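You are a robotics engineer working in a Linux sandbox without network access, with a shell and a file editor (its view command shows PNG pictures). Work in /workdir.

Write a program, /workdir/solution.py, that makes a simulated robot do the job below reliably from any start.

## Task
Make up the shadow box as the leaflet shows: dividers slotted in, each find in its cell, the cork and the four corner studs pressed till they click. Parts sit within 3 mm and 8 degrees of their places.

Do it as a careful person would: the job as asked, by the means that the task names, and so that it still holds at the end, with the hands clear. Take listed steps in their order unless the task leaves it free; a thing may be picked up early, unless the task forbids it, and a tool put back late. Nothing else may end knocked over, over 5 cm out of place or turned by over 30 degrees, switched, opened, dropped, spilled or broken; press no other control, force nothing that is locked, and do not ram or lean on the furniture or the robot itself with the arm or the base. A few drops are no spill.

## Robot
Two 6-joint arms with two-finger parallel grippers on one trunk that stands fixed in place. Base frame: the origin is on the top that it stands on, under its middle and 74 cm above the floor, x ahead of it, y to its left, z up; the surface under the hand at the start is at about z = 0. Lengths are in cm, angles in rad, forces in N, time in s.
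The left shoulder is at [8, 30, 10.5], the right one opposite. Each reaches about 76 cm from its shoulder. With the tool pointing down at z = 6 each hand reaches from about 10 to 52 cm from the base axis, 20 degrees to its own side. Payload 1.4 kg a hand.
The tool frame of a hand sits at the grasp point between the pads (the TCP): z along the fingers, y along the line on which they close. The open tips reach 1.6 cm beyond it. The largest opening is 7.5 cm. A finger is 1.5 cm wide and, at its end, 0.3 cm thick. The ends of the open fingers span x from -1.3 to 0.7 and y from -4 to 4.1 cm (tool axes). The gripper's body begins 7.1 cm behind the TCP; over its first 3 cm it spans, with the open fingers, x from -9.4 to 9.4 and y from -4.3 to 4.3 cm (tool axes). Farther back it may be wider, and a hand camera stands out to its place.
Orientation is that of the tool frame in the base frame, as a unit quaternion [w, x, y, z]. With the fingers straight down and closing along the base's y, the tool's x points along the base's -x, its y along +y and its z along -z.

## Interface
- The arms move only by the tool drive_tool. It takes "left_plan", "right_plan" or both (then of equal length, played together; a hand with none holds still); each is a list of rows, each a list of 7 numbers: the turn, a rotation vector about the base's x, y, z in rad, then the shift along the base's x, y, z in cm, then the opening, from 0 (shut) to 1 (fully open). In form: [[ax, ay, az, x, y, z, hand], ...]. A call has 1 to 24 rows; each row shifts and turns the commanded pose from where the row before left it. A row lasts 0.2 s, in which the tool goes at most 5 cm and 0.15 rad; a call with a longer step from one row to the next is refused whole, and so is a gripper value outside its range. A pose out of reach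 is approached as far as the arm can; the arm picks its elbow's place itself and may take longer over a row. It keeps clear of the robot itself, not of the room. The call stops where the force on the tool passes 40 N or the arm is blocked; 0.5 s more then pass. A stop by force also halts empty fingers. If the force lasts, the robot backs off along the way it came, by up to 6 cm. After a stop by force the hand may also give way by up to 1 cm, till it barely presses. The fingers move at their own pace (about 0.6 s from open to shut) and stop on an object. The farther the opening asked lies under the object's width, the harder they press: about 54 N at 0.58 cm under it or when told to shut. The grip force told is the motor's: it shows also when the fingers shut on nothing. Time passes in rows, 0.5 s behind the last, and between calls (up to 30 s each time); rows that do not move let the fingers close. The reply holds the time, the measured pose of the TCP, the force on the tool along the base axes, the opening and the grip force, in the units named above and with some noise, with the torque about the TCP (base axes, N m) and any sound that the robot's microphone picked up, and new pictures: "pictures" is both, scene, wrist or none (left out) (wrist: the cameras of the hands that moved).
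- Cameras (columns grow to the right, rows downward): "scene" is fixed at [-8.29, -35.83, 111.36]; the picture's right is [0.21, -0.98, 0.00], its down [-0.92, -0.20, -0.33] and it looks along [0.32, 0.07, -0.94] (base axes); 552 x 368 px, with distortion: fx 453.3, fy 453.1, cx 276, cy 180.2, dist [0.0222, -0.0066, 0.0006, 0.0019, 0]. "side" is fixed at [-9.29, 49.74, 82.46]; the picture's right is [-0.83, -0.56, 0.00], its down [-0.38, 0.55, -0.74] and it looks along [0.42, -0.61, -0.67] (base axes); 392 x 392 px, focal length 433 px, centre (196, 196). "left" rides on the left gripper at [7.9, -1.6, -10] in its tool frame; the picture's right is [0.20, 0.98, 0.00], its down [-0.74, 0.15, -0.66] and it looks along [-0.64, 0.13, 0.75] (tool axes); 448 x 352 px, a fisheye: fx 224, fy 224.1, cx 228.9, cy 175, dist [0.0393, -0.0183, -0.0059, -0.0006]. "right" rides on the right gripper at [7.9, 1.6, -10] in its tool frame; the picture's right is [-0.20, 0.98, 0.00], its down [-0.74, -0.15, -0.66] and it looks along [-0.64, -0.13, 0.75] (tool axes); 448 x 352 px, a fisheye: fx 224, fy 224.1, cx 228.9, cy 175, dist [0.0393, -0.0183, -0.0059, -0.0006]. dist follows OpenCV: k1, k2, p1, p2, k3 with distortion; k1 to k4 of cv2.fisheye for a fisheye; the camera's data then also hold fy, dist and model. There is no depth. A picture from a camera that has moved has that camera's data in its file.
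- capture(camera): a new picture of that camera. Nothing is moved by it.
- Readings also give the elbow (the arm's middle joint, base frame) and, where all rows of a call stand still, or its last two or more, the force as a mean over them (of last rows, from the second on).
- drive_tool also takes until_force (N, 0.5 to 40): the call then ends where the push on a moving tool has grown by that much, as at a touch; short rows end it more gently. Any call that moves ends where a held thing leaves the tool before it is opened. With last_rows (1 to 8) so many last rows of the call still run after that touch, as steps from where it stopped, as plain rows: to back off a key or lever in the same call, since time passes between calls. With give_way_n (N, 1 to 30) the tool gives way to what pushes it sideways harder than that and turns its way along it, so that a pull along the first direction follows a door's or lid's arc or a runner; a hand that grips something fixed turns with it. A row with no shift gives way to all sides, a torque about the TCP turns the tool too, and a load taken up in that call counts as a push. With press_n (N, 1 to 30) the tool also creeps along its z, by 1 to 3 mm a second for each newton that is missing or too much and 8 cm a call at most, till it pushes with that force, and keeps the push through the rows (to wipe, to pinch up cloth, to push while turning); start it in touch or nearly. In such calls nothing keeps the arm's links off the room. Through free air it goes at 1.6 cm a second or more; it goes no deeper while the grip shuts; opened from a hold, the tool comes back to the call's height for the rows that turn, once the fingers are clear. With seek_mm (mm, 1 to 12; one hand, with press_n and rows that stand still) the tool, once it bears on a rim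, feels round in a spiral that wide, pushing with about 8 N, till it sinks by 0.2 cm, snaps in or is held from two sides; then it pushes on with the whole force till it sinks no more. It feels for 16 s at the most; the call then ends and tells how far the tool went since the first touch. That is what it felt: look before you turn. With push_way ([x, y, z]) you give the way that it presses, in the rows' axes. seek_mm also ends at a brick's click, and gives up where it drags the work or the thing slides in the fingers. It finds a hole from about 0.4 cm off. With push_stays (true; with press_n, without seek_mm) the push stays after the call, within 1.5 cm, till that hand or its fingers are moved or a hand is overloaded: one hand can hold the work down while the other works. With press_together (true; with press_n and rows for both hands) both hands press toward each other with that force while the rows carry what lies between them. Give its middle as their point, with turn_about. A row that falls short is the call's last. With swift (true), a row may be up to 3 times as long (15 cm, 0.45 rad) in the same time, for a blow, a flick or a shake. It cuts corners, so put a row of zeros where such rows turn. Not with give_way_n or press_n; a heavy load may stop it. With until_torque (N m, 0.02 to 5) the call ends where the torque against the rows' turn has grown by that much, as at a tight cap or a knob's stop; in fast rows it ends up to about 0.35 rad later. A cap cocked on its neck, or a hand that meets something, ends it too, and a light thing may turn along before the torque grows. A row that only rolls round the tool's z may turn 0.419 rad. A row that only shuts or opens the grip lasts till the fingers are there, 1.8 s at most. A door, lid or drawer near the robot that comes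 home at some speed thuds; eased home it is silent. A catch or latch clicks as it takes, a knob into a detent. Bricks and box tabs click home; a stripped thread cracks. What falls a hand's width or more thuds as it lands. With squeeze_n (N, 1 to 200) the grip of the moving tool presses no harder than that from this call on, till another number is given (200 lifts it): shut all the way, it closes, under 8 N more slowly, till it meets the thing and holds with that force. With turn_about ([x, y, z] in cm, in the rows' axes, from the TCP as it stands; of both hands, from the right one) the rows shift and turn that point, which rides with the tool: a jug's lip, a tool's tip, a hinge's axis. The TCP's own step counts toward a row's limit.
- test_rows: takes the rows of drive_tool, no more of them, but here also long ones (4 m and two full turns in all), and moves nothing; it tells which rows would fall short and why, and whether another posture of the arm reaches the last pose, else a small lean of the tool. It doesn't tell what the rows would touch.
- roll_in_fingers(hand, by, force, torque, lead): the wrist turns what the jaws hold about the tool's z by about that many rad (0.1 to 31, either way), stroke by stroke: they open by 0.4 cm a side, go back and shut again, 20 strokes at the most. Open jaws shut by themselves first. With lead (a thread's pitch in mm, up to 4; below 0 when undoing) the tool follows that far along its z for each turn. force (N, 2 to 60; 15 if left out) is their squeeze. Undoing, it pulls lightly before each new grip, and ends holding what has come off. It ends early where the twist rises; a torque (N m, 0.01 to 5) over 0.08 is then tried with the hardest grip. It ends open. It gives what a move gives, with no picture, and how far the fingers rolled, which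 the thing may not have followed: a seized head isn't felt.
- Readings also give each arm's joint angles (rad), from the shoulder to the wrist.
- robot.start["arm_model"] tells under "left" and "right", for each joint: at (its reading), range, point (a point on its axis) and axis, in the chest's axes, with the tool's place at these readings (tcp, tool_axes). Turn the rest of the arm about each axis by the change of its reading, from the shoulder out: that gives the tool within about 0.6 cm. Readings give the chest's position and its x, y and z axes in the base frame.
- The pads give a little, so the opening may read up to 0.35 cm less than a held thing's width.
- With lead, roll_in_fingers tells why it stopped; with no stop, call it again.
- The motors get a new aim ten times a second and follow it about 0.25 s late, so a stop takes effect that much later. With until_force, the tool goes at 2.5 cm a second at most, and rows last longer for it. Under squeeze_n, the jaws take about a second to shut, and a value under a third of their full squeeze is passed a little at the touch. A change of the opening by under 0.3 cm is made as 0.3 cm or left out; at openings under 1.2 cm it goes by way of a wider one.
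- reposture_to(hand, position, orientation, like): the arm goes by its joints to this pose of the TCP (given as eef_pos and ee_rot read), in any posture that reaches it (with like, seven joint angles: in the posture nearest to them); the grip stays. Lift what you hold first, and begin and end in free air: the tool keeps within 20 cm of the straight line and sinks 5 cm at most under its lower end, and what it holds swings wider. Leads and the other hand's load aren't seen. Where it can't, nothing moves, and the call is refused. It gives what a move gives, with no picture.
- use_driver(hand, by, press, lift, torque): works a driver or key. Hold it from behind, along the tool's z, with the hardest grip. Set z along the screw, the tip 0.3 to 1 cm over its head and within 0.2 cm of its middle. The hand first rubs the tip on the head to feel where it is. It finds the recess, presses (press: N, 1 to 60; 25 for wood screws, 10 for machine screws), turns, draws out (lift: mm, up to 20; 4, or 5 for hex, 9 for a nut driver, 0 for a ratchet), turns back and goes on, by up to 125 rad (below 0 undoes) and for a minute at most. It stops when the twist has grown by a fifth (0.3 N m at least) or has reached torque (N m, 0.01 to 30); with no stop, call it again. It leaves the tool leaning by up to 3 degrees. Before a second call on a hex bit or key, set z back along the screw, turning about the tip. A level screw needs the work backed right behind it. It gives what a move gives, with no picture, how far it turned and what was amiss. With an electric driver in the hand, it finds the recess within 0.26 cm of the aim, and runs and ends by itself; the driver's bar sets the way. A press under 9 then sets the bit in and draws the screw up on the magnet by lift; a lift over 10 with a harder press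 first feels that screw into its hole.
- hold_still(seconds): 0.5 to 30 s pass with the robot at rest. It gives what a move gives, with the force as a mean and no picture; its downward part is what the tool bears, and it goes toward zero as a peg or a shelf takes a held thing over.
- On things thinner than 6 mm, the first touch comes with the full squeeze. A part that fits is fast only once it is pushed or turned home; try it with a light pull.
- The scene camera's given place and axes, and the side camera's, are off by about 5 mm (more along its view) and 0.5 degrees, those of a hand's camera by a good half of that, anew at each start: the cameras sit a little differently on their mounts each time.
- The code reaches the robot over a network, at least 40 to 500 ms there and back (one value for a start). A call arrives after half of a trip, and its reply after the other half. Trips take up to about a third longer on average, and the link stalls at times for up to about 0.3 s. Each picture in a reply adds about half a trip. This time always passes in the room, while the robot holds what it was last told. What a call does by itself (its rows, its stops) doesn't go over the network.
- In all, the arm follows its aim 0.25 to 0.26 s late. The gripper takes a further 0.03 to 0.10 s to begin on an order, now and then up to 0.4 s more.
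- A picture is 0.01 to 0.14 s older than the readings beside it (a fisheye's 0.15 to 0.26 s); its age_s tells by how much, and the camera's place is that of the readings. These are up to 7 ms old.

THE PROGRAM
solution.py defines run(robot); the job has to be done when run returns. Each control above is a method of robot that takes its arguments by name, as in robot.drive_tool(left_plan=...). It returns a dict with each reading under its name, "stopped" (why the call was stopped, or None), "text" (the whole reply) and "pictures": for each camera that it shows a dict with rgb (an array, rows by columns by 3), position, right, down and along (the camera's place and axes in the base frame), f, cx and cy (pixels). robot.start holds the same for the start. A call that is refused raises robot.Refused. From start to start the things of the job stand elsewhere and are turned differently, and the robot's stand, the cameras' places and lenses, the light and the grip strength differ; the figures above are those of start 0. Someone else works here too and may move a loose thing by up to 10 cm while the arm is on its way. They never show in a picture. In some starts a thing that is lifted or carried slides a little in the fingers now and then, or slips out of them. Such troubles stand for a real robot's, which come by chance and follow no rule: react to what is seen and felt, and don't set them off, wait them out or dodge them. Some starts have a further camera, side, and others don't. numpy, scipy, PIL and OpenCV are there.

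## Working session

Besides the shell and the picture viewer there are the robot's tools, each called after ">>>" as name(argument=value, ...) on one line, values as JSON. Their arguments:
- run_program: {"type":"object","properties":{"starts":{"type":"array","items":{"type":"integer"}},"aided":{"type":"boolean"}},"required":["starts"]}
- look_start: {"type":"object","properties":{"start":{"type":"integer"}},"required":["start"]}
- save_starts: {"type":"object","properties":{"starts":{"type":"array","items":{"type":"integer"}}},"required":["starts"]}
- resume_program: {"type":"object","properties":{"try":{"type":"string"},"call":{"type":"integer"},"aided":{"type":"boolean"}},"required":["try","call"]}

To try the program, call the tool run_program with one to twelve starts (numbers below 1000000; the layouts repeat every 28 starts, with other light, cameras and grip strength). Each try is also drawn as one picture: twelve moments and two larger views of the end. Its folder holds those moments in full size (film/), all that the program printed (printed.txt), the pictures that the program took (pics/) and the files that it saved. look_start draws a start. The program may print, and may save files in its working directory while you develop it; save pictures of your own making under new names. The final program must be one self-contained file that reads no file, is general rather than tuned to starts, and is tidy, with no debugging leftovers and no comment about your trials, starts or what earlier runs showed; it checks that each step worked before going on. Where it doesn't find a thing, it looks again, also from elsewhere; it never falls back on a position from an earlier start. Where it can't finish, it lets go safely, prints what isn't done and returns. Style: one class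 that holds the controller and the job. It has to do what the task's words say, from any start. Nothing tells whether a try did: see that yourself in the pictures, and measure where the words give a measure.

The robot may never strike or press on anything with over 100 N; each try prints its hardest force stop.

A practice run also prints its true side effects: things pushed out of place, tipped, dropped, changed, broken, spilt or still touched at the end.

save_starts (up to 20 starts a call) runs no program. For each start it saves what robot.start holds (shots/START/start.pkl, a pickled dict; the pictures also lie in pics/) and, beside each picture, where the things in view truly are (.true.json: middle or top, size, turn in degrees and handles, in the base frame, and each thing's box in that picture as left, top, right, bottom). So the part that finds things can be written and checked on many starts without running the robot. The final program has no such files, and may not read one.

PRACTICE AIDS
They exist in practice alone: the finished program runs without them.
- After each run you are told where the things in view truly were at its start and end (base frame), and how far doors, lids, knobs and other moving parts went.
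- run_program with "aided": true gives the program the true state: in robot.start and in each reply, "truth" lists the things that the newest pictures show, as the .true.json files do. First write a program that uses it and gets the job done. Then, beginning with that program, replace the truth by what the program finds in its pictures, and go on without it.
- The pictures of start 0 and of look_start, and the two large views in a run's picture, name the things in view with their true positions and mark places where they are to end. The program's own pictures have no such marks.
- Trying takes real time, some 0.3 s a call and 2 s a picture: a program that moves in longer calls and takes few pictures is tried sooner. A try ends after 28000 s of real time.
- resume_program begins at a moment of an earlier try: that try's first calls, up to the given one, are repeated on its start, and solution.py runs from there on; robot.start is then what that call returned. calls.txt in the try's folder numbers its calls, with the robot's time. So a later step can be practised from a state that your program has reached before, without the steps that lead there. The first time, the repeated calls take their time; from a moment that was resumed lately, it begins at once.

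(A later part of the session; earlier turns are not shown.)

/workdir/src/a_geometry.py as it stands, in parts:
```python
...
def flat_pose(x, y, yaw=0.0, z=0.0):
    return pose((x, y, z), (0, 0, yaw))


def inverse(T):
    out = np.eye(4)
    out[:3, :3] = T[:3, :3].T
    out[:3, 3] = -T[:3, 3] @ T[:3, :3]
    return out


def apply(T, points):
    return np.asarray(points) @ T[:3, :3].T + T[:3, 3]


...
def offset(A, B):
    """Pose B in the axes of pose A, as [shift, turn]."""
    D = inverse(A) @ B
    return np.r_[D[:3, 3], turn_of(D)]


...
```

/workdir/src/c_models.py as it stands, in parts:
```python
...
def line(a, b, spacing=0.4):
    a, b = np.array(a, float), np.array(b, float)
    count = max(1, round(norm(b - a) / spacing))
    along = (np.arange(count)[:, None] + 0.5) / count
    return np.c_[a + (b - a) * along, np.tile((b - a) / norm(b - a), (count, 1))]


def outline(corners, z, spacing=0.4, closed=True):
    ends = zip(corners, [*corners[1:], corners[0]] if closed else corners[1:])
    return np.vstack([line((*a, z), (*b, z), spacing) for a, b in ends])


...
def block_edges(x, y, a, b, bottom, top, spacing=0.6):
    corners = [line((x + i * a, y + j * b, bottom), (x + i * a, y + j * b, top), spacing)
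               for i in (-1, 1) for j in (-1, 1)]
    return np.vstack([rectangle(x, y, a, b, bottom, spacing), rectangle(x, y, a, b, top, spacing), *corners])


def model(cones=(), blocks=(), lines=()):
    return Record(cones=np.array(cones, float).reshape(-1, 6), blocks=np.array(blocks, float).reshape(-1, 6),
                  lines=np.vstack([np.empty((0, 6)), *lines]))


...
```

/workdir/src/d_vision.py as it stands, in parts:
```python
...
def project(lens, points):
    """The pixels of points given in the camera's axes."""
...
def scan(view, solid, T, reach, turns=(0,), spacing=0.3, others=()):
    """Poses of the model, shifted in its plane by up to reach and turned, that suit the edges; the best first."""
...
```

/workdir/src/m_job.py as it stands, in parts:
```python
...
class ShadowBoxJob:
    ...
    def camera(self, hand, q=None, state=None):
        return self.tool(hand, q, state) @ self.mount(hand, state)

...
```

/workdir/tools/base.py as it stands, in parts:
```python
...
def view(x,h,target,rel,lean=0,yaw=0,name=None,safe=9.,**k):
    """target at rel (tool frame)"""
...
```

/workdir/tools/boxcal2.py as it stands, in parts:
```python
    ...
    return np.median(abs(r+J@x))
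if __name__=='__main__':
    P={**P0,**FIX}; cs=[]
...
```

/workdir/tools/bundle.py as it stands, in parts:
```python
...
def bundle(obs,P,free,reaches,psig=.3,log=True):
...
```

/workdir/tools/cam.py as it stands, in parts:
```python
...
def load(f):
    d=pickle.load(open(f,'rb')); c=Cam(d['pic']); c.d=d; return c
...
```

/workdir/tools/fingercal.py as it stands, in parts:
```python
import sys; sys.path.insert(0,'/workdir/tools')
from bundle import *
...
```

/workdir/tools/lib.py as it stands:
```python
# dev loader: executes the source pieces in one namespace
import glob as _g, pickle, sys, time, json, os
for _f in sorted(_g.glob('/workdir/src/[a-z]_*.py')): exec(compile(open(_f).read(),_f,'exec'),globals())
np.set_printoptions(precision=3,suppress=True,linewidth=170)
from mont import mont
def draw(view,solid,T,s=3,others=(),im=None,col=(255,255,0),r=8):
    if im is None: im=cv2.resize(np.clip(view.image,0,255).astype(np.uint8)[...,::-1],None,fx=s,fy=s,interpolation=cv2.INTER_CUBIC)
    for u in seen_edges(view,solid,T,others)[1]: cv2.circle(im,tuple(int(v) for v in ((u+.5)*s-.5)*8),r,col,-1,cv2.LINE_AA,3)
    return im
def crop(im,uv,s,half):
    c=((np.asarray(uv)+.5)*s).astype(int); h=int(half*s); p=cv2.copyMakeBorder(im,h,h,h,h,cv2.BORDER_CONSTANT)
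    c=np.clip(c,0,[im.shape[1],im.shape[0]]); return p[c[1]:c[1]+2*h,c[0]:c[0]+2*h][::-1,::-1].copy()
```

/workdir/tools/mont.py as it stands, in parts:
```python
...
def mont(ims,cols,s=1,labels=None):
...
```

View /workdir/v/a.png

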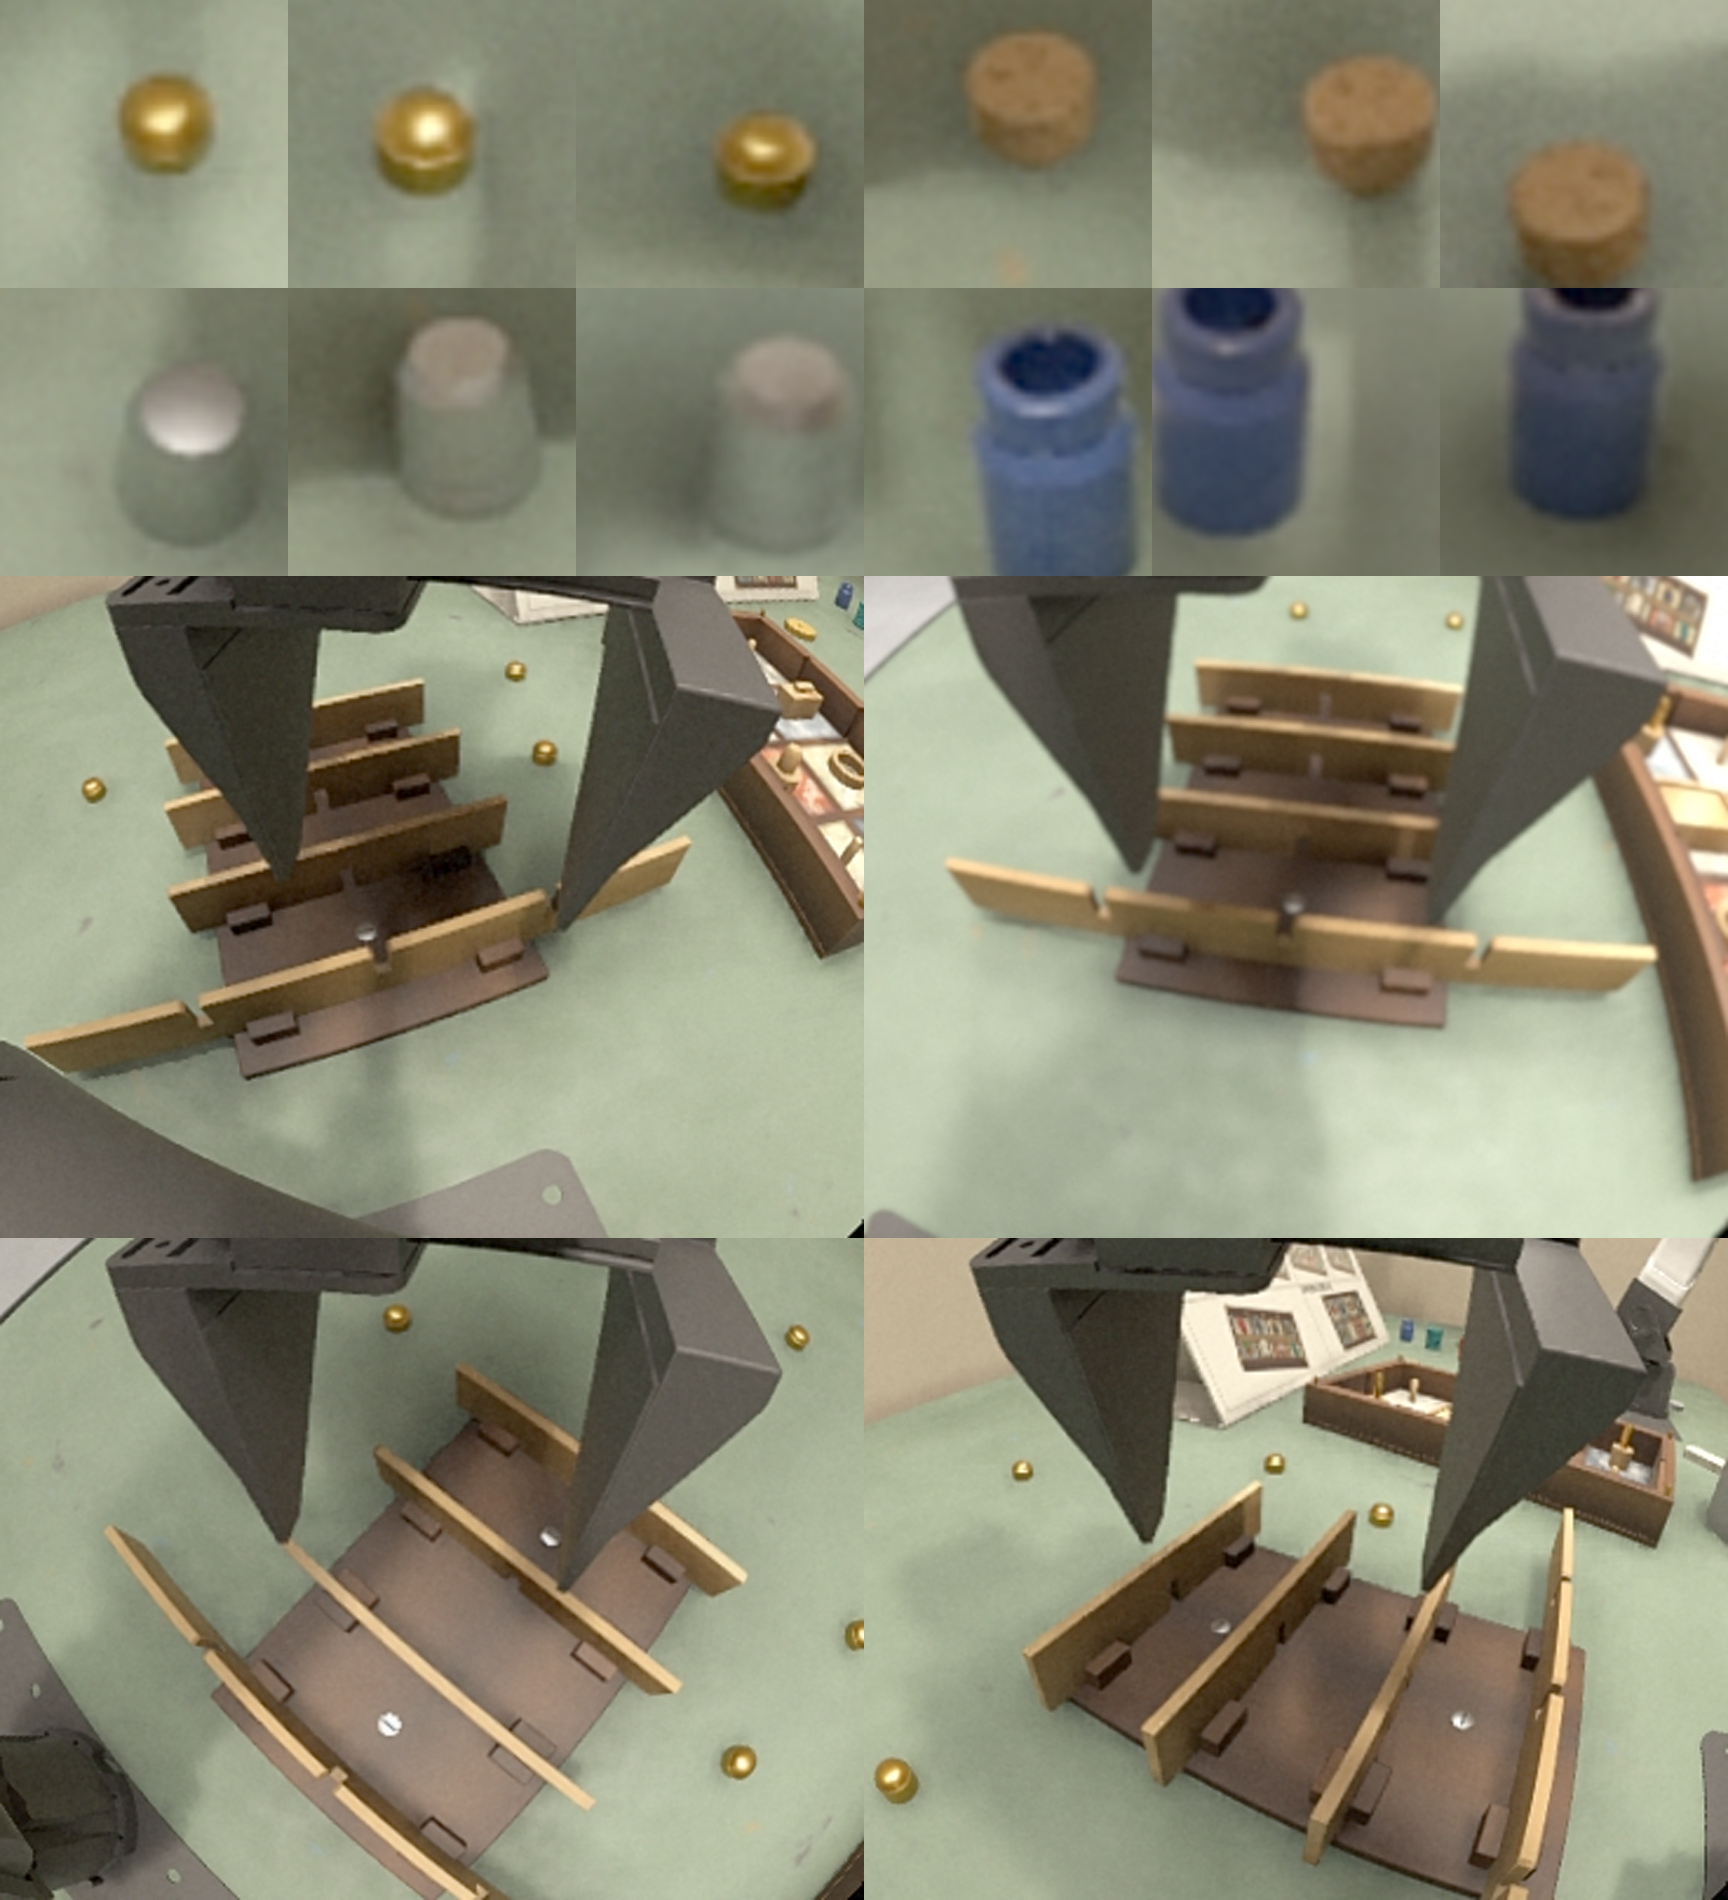

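```bash
cd /workdir; cat > tools/partcal.py <<'EOF'
import sys; sys.path.insert(0,'/workdir/tools')
from dev import *
from bundle import bundle
data=pickle.load(open('/workdir/v/hover.pkl','rb'))
def ring_(r,z,n): 
    a=np.linspace(0,2*np.pi,n,endpoint=False); return np.c_[r*np.cos(a),r*np.sin(a),0*a+z,-np.sin(a),np.cos(a),0*a]
def turned(cones,rings): return model([(0,0,*c) for c in cones],[],[ring_(r,z,n) for r,z,n in rings])
def cog(P,N):
    c=[]
    for k in range(N):
        a=2*np.pi*k/N+P['ph']
        for r,w in ((P['root'],-P['wr']),(P['r'],-P['wt']),(P['r'],P['wt']),(P['root'],P['wr'])):
            c.append(flat_pose(0,0,a)[:2,:2]@(r,w))
    return model([(0,0,P['root'],P['root'],0,P['h'])],[],[outline(c,P['h'],1),ring_(P['hole'],P['h'],10)])
def domino(P):
    return model([],[(0,0,P['a'],P['b'],0,P['h'])],[block_edges(0,0,P['a'],P['b'],0,P['h'],.31)]+[ring_(P['pr'],P['h'],6)+[i*P['px'],j*P['pc']+i*P['py'],0,0,0,0] for i in(-1,0,1) for j in(-1,1)])
M={'spool':(dict(r=1.18,b=1.1,f=.25,h=2.8,hole=.37),['r','b','f','hole'],lambda P:turned([(P['r'],P['r'],0,P['f']),(P['b'],P['b'],P['f'],P['h']-P['f']),(P['r'],P['r'],P['h']-P['f'],P['h'])],[(P['r'],0,26),(P['r'],P['h'],26),(P['r'],P['h']-P['f'],26),(P['hole'],P['h'],10)])),
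 'tiny bottle':(dict(r=1.,s=2.15,n=.8,l=.86,lz=3.0,h=3.1,hole=.62),['r','s','l','lz','hole'],lambda P:turned([(P['r'],P['r'],0,P['s']),(P['n'],P['n'],P['s'],2.9),(P['l'],P['l'],2.9,P['lz'])],[(P['r'],0,24),(P['r'],P['s'],24),(P['l'],P['lz'],22),(P['hole'],P['h'],16)])),
 'cork':(dict(r=.8,r2=.72,z=.7,b=.5,b2=.6,h=1.4),['r','r2','z','b'],lambda P:turned([(P['b'],P['b2'],0,P['z']),(P['r2'],P['r'],P['z'],P['h'])],[(P['b'],0,14),(P['r2'],P['z'],22),(P['r'],P['h'],24)])),
 'thimble':(dict(r=.88,t=.62,z=2.05),['r','t','z'],lambda P:turned([(P['r'],P['t'],0,P['z'])],[(P['r'],0,20),(P['t'],P['z'],24)])),
 'corner stud':(dict(r=.58,z=.65),['r','z'],lambda P:turned([(P['r'],P['r'],0,P['z'])],[(P['r'],0,20),(P['r'],P['z'],20)])),
 'large disc bead':(dict(r=1.5,h=.8,hole=.37),['r','hole','h'],lambda P:turned([(P['r'],P['r'],0,P['h'])],[(P['r'],0,32),(P['r'],P['h'],32),(P['hole'],P['h'],10)])),
 'small disc bead':(dict(r=1.05,h=.8,hole=.37),['r','hole','h'],lambda P:turned([(P['r'],P['r'],0,P['h'])],[(P['r'],0,24),(P['r'],P['h'],24),(P['hole'],P['h'],10)])),
 'large cog':(dict(r=1.7,root=1.45,wr=.2,wt=.13,ph=0,h=.8,hole=.37),['r','root','wr','wt','hole'],lambda P:cog(P,14)),
 'small cog':(dict(r=1.15,root=.9,wr=.17,wt=.12,ph=0,h=.8,hole=.37),['r','root','wr','wt','hole'],lambda P:cog(P,10)),
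 'domino':(dict(a=1.1,b=2.2,h=.9,pr=.17,px=.55,pc=1.1,py=.55),['a','b','h','pr','px','pc','py'],domino),
}
if __name__=='__main__':
  ims=[]
  for name in sys.argv[1:] or M:
    P,free,build=M[name]; obs=[]
    for d in data:
        if name not in d.x['name']: continue
        v=d.view; v.image=v.image.astype(np.float32)
        T=inverse(v.camera)@flat_pose(*d.x['centre'][:2],d.x['yaw']*DEG)
        turns=np.arange(-18,18,4)*DEG if 'cog' in name else [0]
        c=scan(v,build(P),T,2.1,turns,.15)[:3]
        fs=[fit(v,build(P),t,[1,1,.25,.012,.012,.1],(3,2,2,1.5)) for t in c]; f=max(fs,key=lambda f:f.count)
        if f.share>.4: obs.append(Record(view=v,T=f.pose,expected=c[fs.index(f)],spread=[1,1,.25,.012,.012,.1],build=build,group=len(obs),share=f.share,T0=T))
    print(name,len(obs),np.array([o.share for o in obs]).round(2)); P=bundle(obs,P,free,(2,2,1.5,1.5,1.5))
    print('  z',np.array([(o.view.camera@o.T)[2,3] for o in obs]).round(2))
    if 'cog' in name or name=='domino': print('  yaw',np.array([offset(o.T0,o.T)[5]/DEG for o in obs]).round(0))
    for o in (obs*4)[:8]: ims.append(crop(draw(o.view,build(P),o.T,4,r=7),project(o.view.lens,apply(o.T,[0,0,1.2 if name in('spool','tiny bottle','thimble') else .5])),4,27))
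  cv2.imwrite('/workdir/v/a.png',mont(ims,8,1))
EOF
python tools/partcal.py
```

```text
spool 24 [0.77 0.81 0.83 0.84 0.89 0.8  0.82 0.94 0.66 0.82 0.98 0.76 0.86 0.79 0.84 0.77 0.74 0.83 0.81 0.89 0.81 0.81 0.8  0.83]
res 0.23 r=1.173(5) b=1.144(6) f=0.331(12) hole=0.354(5)
  z [-0.25 -0.3  -0.23 -0.23  0.12 -0.37  0.07 -0.21  0.09 -0.1   0.15 -0.25  0.06 -0.04 -0.11 -0.13 -0.16 -0.15 -0.09 -0.04 -0.17 -0.3  -0.27 -0.32]
tiny bottle 10 [0.58 0.67 0.57 0.7  0.65 0.6  0.7  0.63 0.64 0.58]
res 0.30 r=0.931(7) s=1.998(18) l=0.808(8) lz=2.972(13) hole=0.601(8)
  z [-0.2  -0.35 -0.18 -0.27  0.12  0.2   0.06 -0.02  0.04 -0.03]
cork 12 [0.74 1.   0.71 0.67 0.64 0.64 0.71 0.92 0.66 0.66 0.97 0.6 ]
res 0.16 r=0.777(6) r2=0.702(11) z=0.394(30) b=0.381(23)
  z [ 0.   -0.02  0.12 -0.06  0.15  0.06 -0.01 -0.16  0.17 -0.06 -0.1   0.06]
thimble 11 [0.6  0.74 0.58 0.73 0.76 0.55 0.57 0.56 0.56 0.64 0.56]
res 0.16 r=0.972(10) t=0.604(5) z=2.129(29)
  z [-0.04 -0.03 -0.14  0.07 -0.   -0.13  0.02  0.02  0.02  0.13  0.05]
corner stud 3 [0.69 0.74 0.74]
res 0.18 r=0.633(11) z=0.553(34)
  z [ 0.05 -0.08  0.02]
large disc bead 12 [0.87 1.   0.9  0.94 0.79 0.9  0.93 1.   0.9  0.92 0.95 0.92]
res 0.14 r=1.457(8) hole=0.355(7) h=0.698(18)
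  z [-0.07 -0.14 -0.12 -0.   -0.   -0.02  0.16  0.02  0.25  0.01 -0.11  0.07]
small disc bead 12 [0.86 0.9  0.69 0.9  0.71 0.84 0.88 0.67 0.85 0.78 0.94 0.8 ]
res 0.21 r=1.000(7) hole=0.365(7) h=0.733(20)
  z [-0.05  0.01 -0.19  0.06 -0.07  0.12  0.12 -0.08  0.27 -0.07  0.03 -0.01]Traceback (most recent call last):
  File "/workdir/tools/partcal.py", line 39, in <module>
    if f.share>.4: obs.append(Record(view=v,T=f.pose,expected=c[fs.index(f)],spread=[1,1,.25,.012,.012,.1],build=build,group=len(obs),share=f.share,T0=T))
                                                                ~~~~~~~~^^^
ValueError: The truth value of an array with more than one element is ambiguous. Use a.any() or a.all()
```

View /workdir/v/a.png

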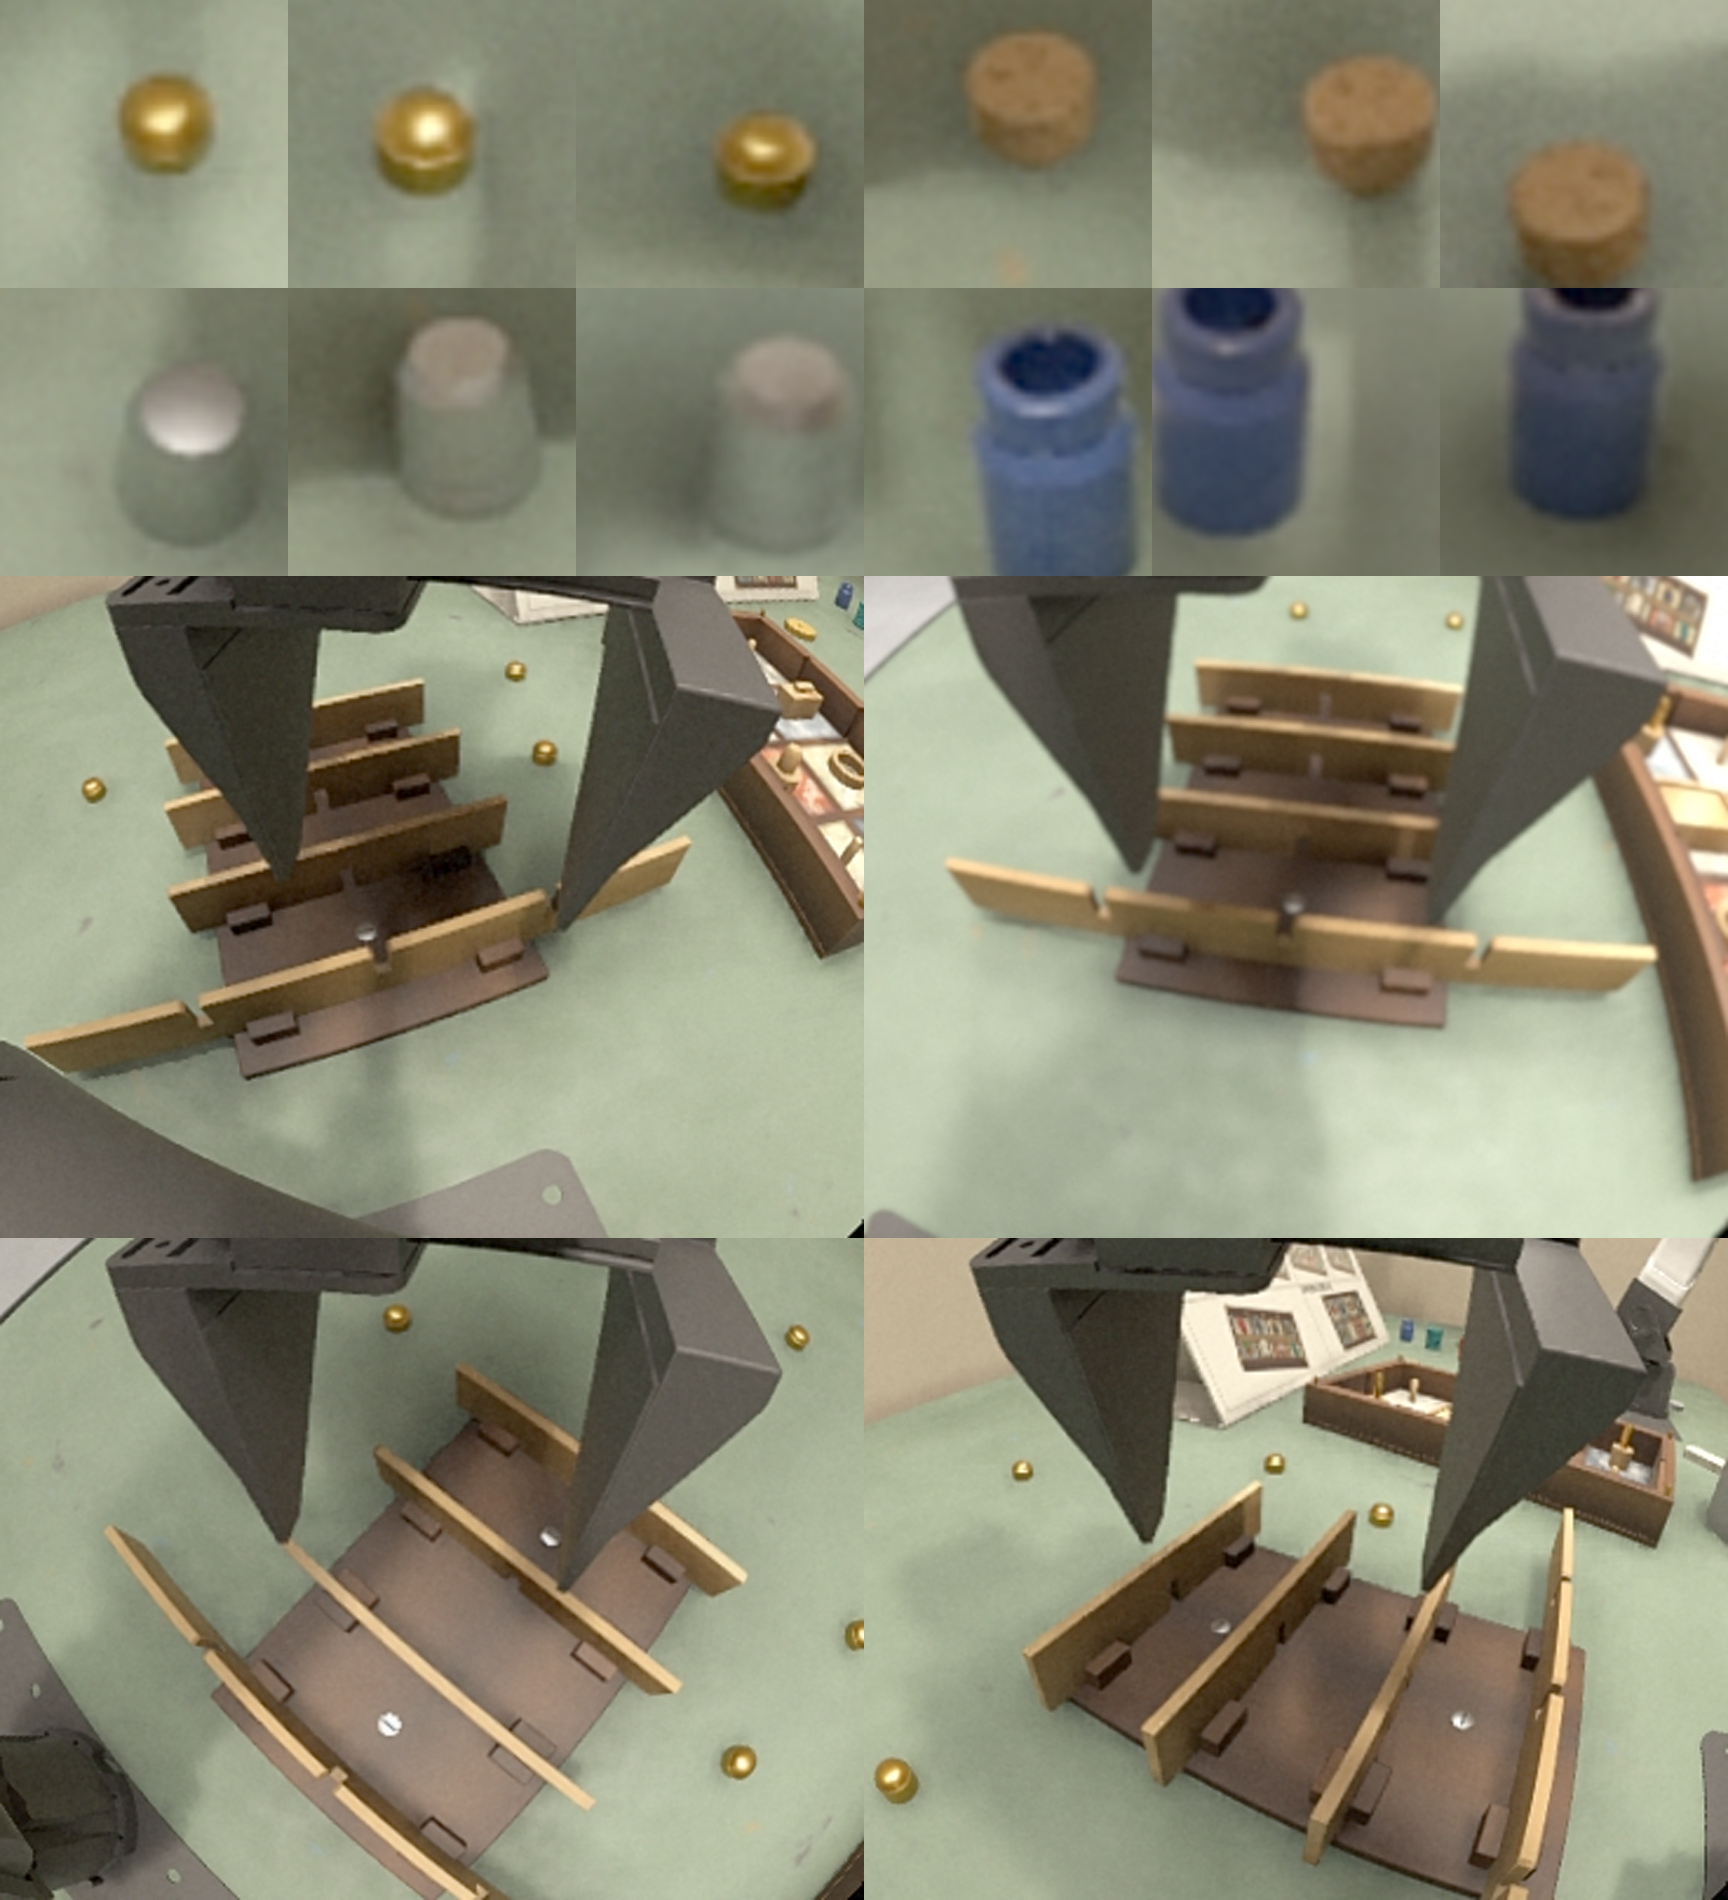

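```bash
cd /workdir; sed -i 's/expected=c\[fs.index(f)\]/expected=c[int(np.argmax([f.count for f in fs]))]/' tools/partcal.py; python tools/partcal.py | tail -12
```

```text
large cog 12 [0.98 1.   0.9  0.97 1.   0.9  0.94 0.98 0.94 0.94 1.   0.91]
res 0.14 r=1.656(10) root=1.435(18) wr=0.168(77) wt=0.190(79) hole=0.362(7)
  z [-0.16 -0.08 -0.11  0.01 -0.    0.16 -0.03 -0.11  0.07  0.14  0.06  0.13]
  yaw [ 16.  -9. -10. -11. -11. -11.  15. -11. -11. -10. -10.  15.]
small cog 9 [0.91 1.   0.85 0.93 1.   0.4  0.96 0.93 0.8 ]
res 0.16 r=1.119(10) root=0.892(19) wr=0.160(61) wt=0.156(61) hole=0.351(8)
  z [-0.05 -0.02 -0.02  0.18  0.13  0.03 -0.11 -0.02 -0.16]
  yaw [-14. -14. -15. -13. -13. -14. -13. -13. -13.]
domino 10 [0.83 0.77 1.   0.93 0.89 0.95 1.   0.93 0.93 0.95]
res 0.14 a=1.085(7) b=2.181(13) h=0.825(17) pr=0.164(4) px=0.548(7) pc=1.098(8) py=0.549(7)
  z [ 0.11 -0.11 -0.04 -0.04  0.21  0.28  0.22 -0.25 -0.13 -0.23]
  yaw [-2. -3. -3. -3. -2. -3. -2. -1. -1. -1.]
```

View /workdir/v/a.png

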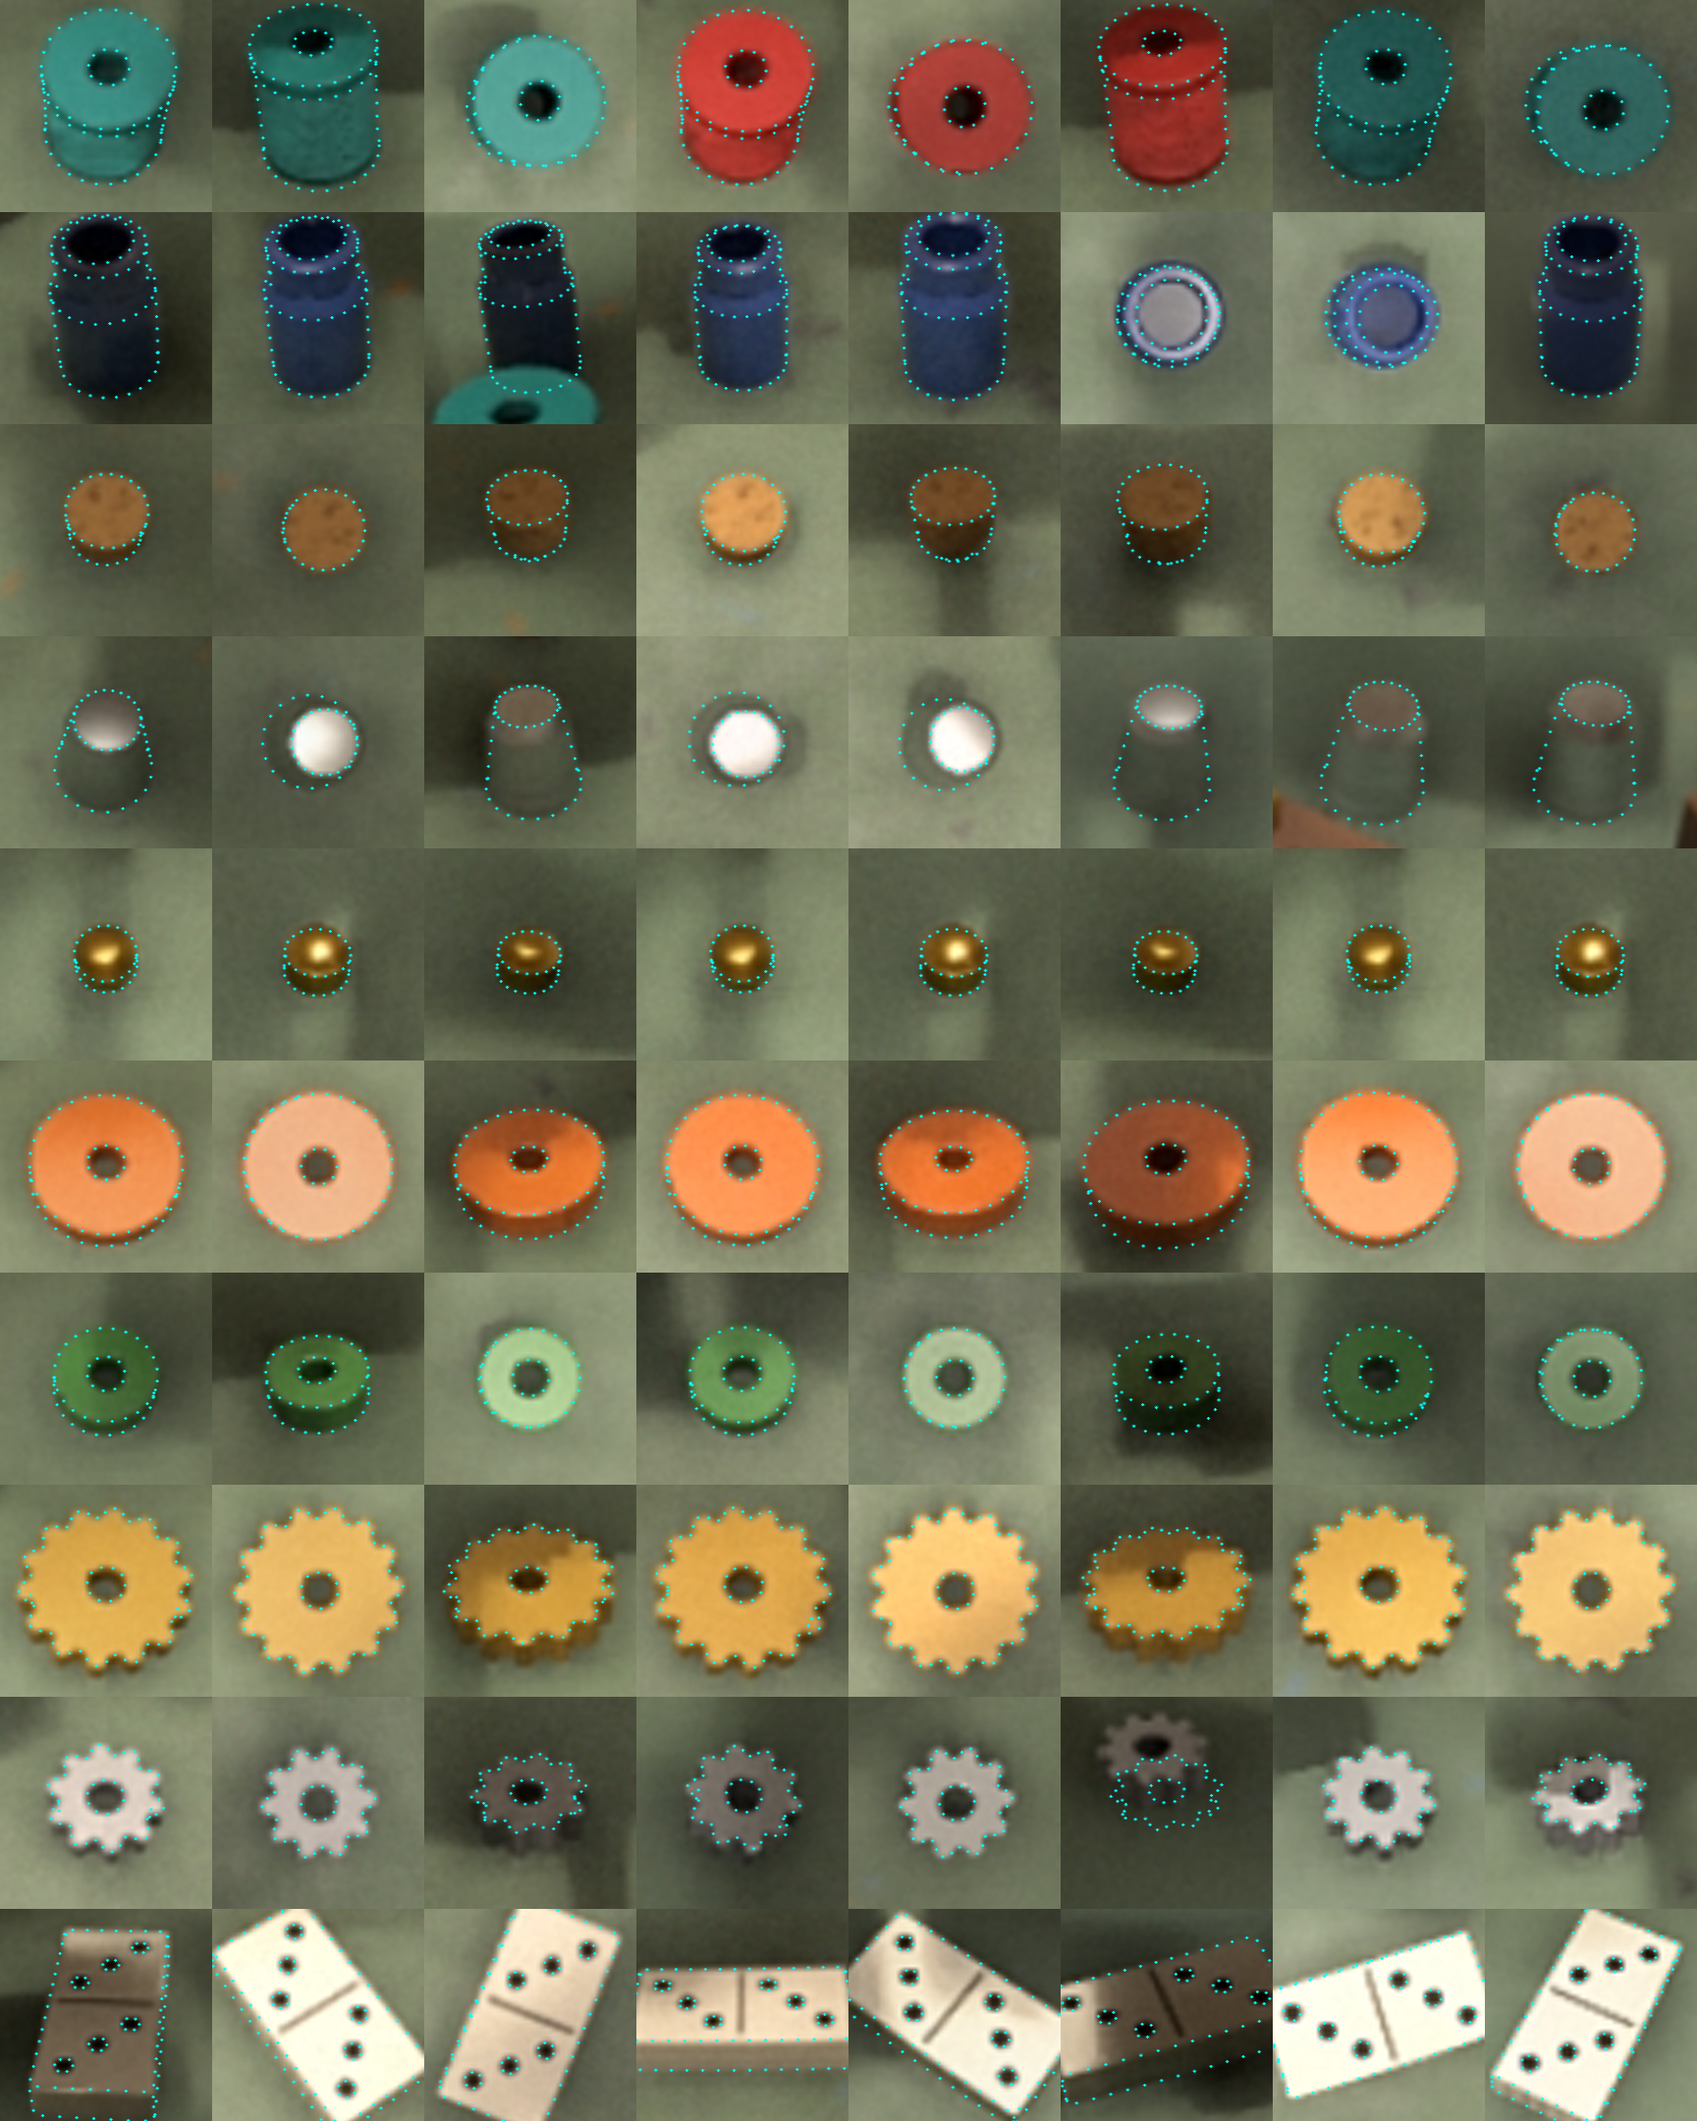

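```bash
cd /workdir; cat > /tmp/t6.py <<'EOF'
import sys; sys.path.insert(0,'/workdir/tools')
from dev import *
data=[d for d in pickle.load(open('/workdir/v/hover.pkl','rb')) if 'mask' in d.x['name']]
g=np.arange(-3,3,.01); G=np.stack(np.meshgrid(g,-g),-1)
el=model([],[],[outline([(1.2*np.cos(a),2.25*np.sin(a)) for a in np.linspace(0,2*np.pi,40,endpoint=False)],.88,1)])
ims=[]
for d in data:
    v=d.view; v.image=v.image.astype(np.float32)
    T=inverse(v.camera)@flat_pose(*d.x['centre'][:2],(d.x['yaw']-2)*DEG)
    T=scan(v,el,T,2.1,[0],.1)[0]
    im=cv2.remap(v.image,project(v.lens,apply(T,np.dstack([G,0*G[...,0]+.88]))).astype(np.float32),None,cv2.INTER_CUBIC)
    ims.append(im)
def prep(i):
    l=np.log(i.mean(2)+10); return (cv2.GaussianBlur(l,(0,0),3)-cv2.GaussianBlur(l,(0,0),15)).astype(np.float32)
good=[0,2,4,5,7,8]; ref=prep(ims[5]); out=[]; m=np.zeros((600,600),np.uint8); cv2.ellipse(m,(300,300),(170,250),0,0,360,255,-1)
for i in good:
    W=np.eye(2,3,dtype=np.float32)
    try:
        W[:,2]=np.array(cv2.minMaxLoc(cv2.matchTemplate(prep(ims[i]),ref[60:-60,60:-60],cv2.TM_CCOEFF))[3])-60
        cc,W=cv2.findTransformECC(ref,prep(ims[i]),W,cv2.MOTION_AFFINE,(3,100,1e-5),m,5); print(i,round(cc,2),W.ravel())
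    except Exception as e: print(i,'fail'); continue
    o=cv2.warpAffine(ims[i],W,(600,600),flags=cv2.WARP_INVERSE_MAP|1); out.append(o/o[200:400,250:350].mean()*120)
a=np.clip(np.mean(out,0),0,255).astype(np.uint8)[...,::-1]; a=cv2.resize(a,None,fx=2,fy=2,interpolation=cv2.INTER_CUBIC)
for k in np.arange(-2.5,2.6,.5):
    p=int(600+k*200); b=a.copy(); cv2.line(b,(p,0),(p,1200),(255,255,0),1); cv2.line(b,(0,p),(1200,p),(255,255,0),1); a=cv2.addWeighted(a,.7,b,.3,0); cv2.putText(a,f'{k}',(p,90),0,.5,(0,255,255)); cv2.putText(a,f'{-k}',(205,p),0,.5,(0,255,255))
cv2.imwrite('/workdir/v/a.png',a[70:-70,200:-200])
EOF
python /tmp/t6.py
```

```text
0 0.93 [  0.998   0.012 -36.113  -0.011   1.001  73.925]
2 0.91 [  1.009  -0.02  -30.347   0.017   1.013   6.703]
4 0.73 [  0.995   0.002 -36.374  -0.004   1.003  -1.34 ]
5 1.0 [1. 0. 0. 0. 1. 0.]
7 0.66 [  0.989   0.004 -34.862  -0.001   0.996  11.558]
8 0.87 [  0.995   0.009 -40.148  -0.009   1.003  18.457]
```

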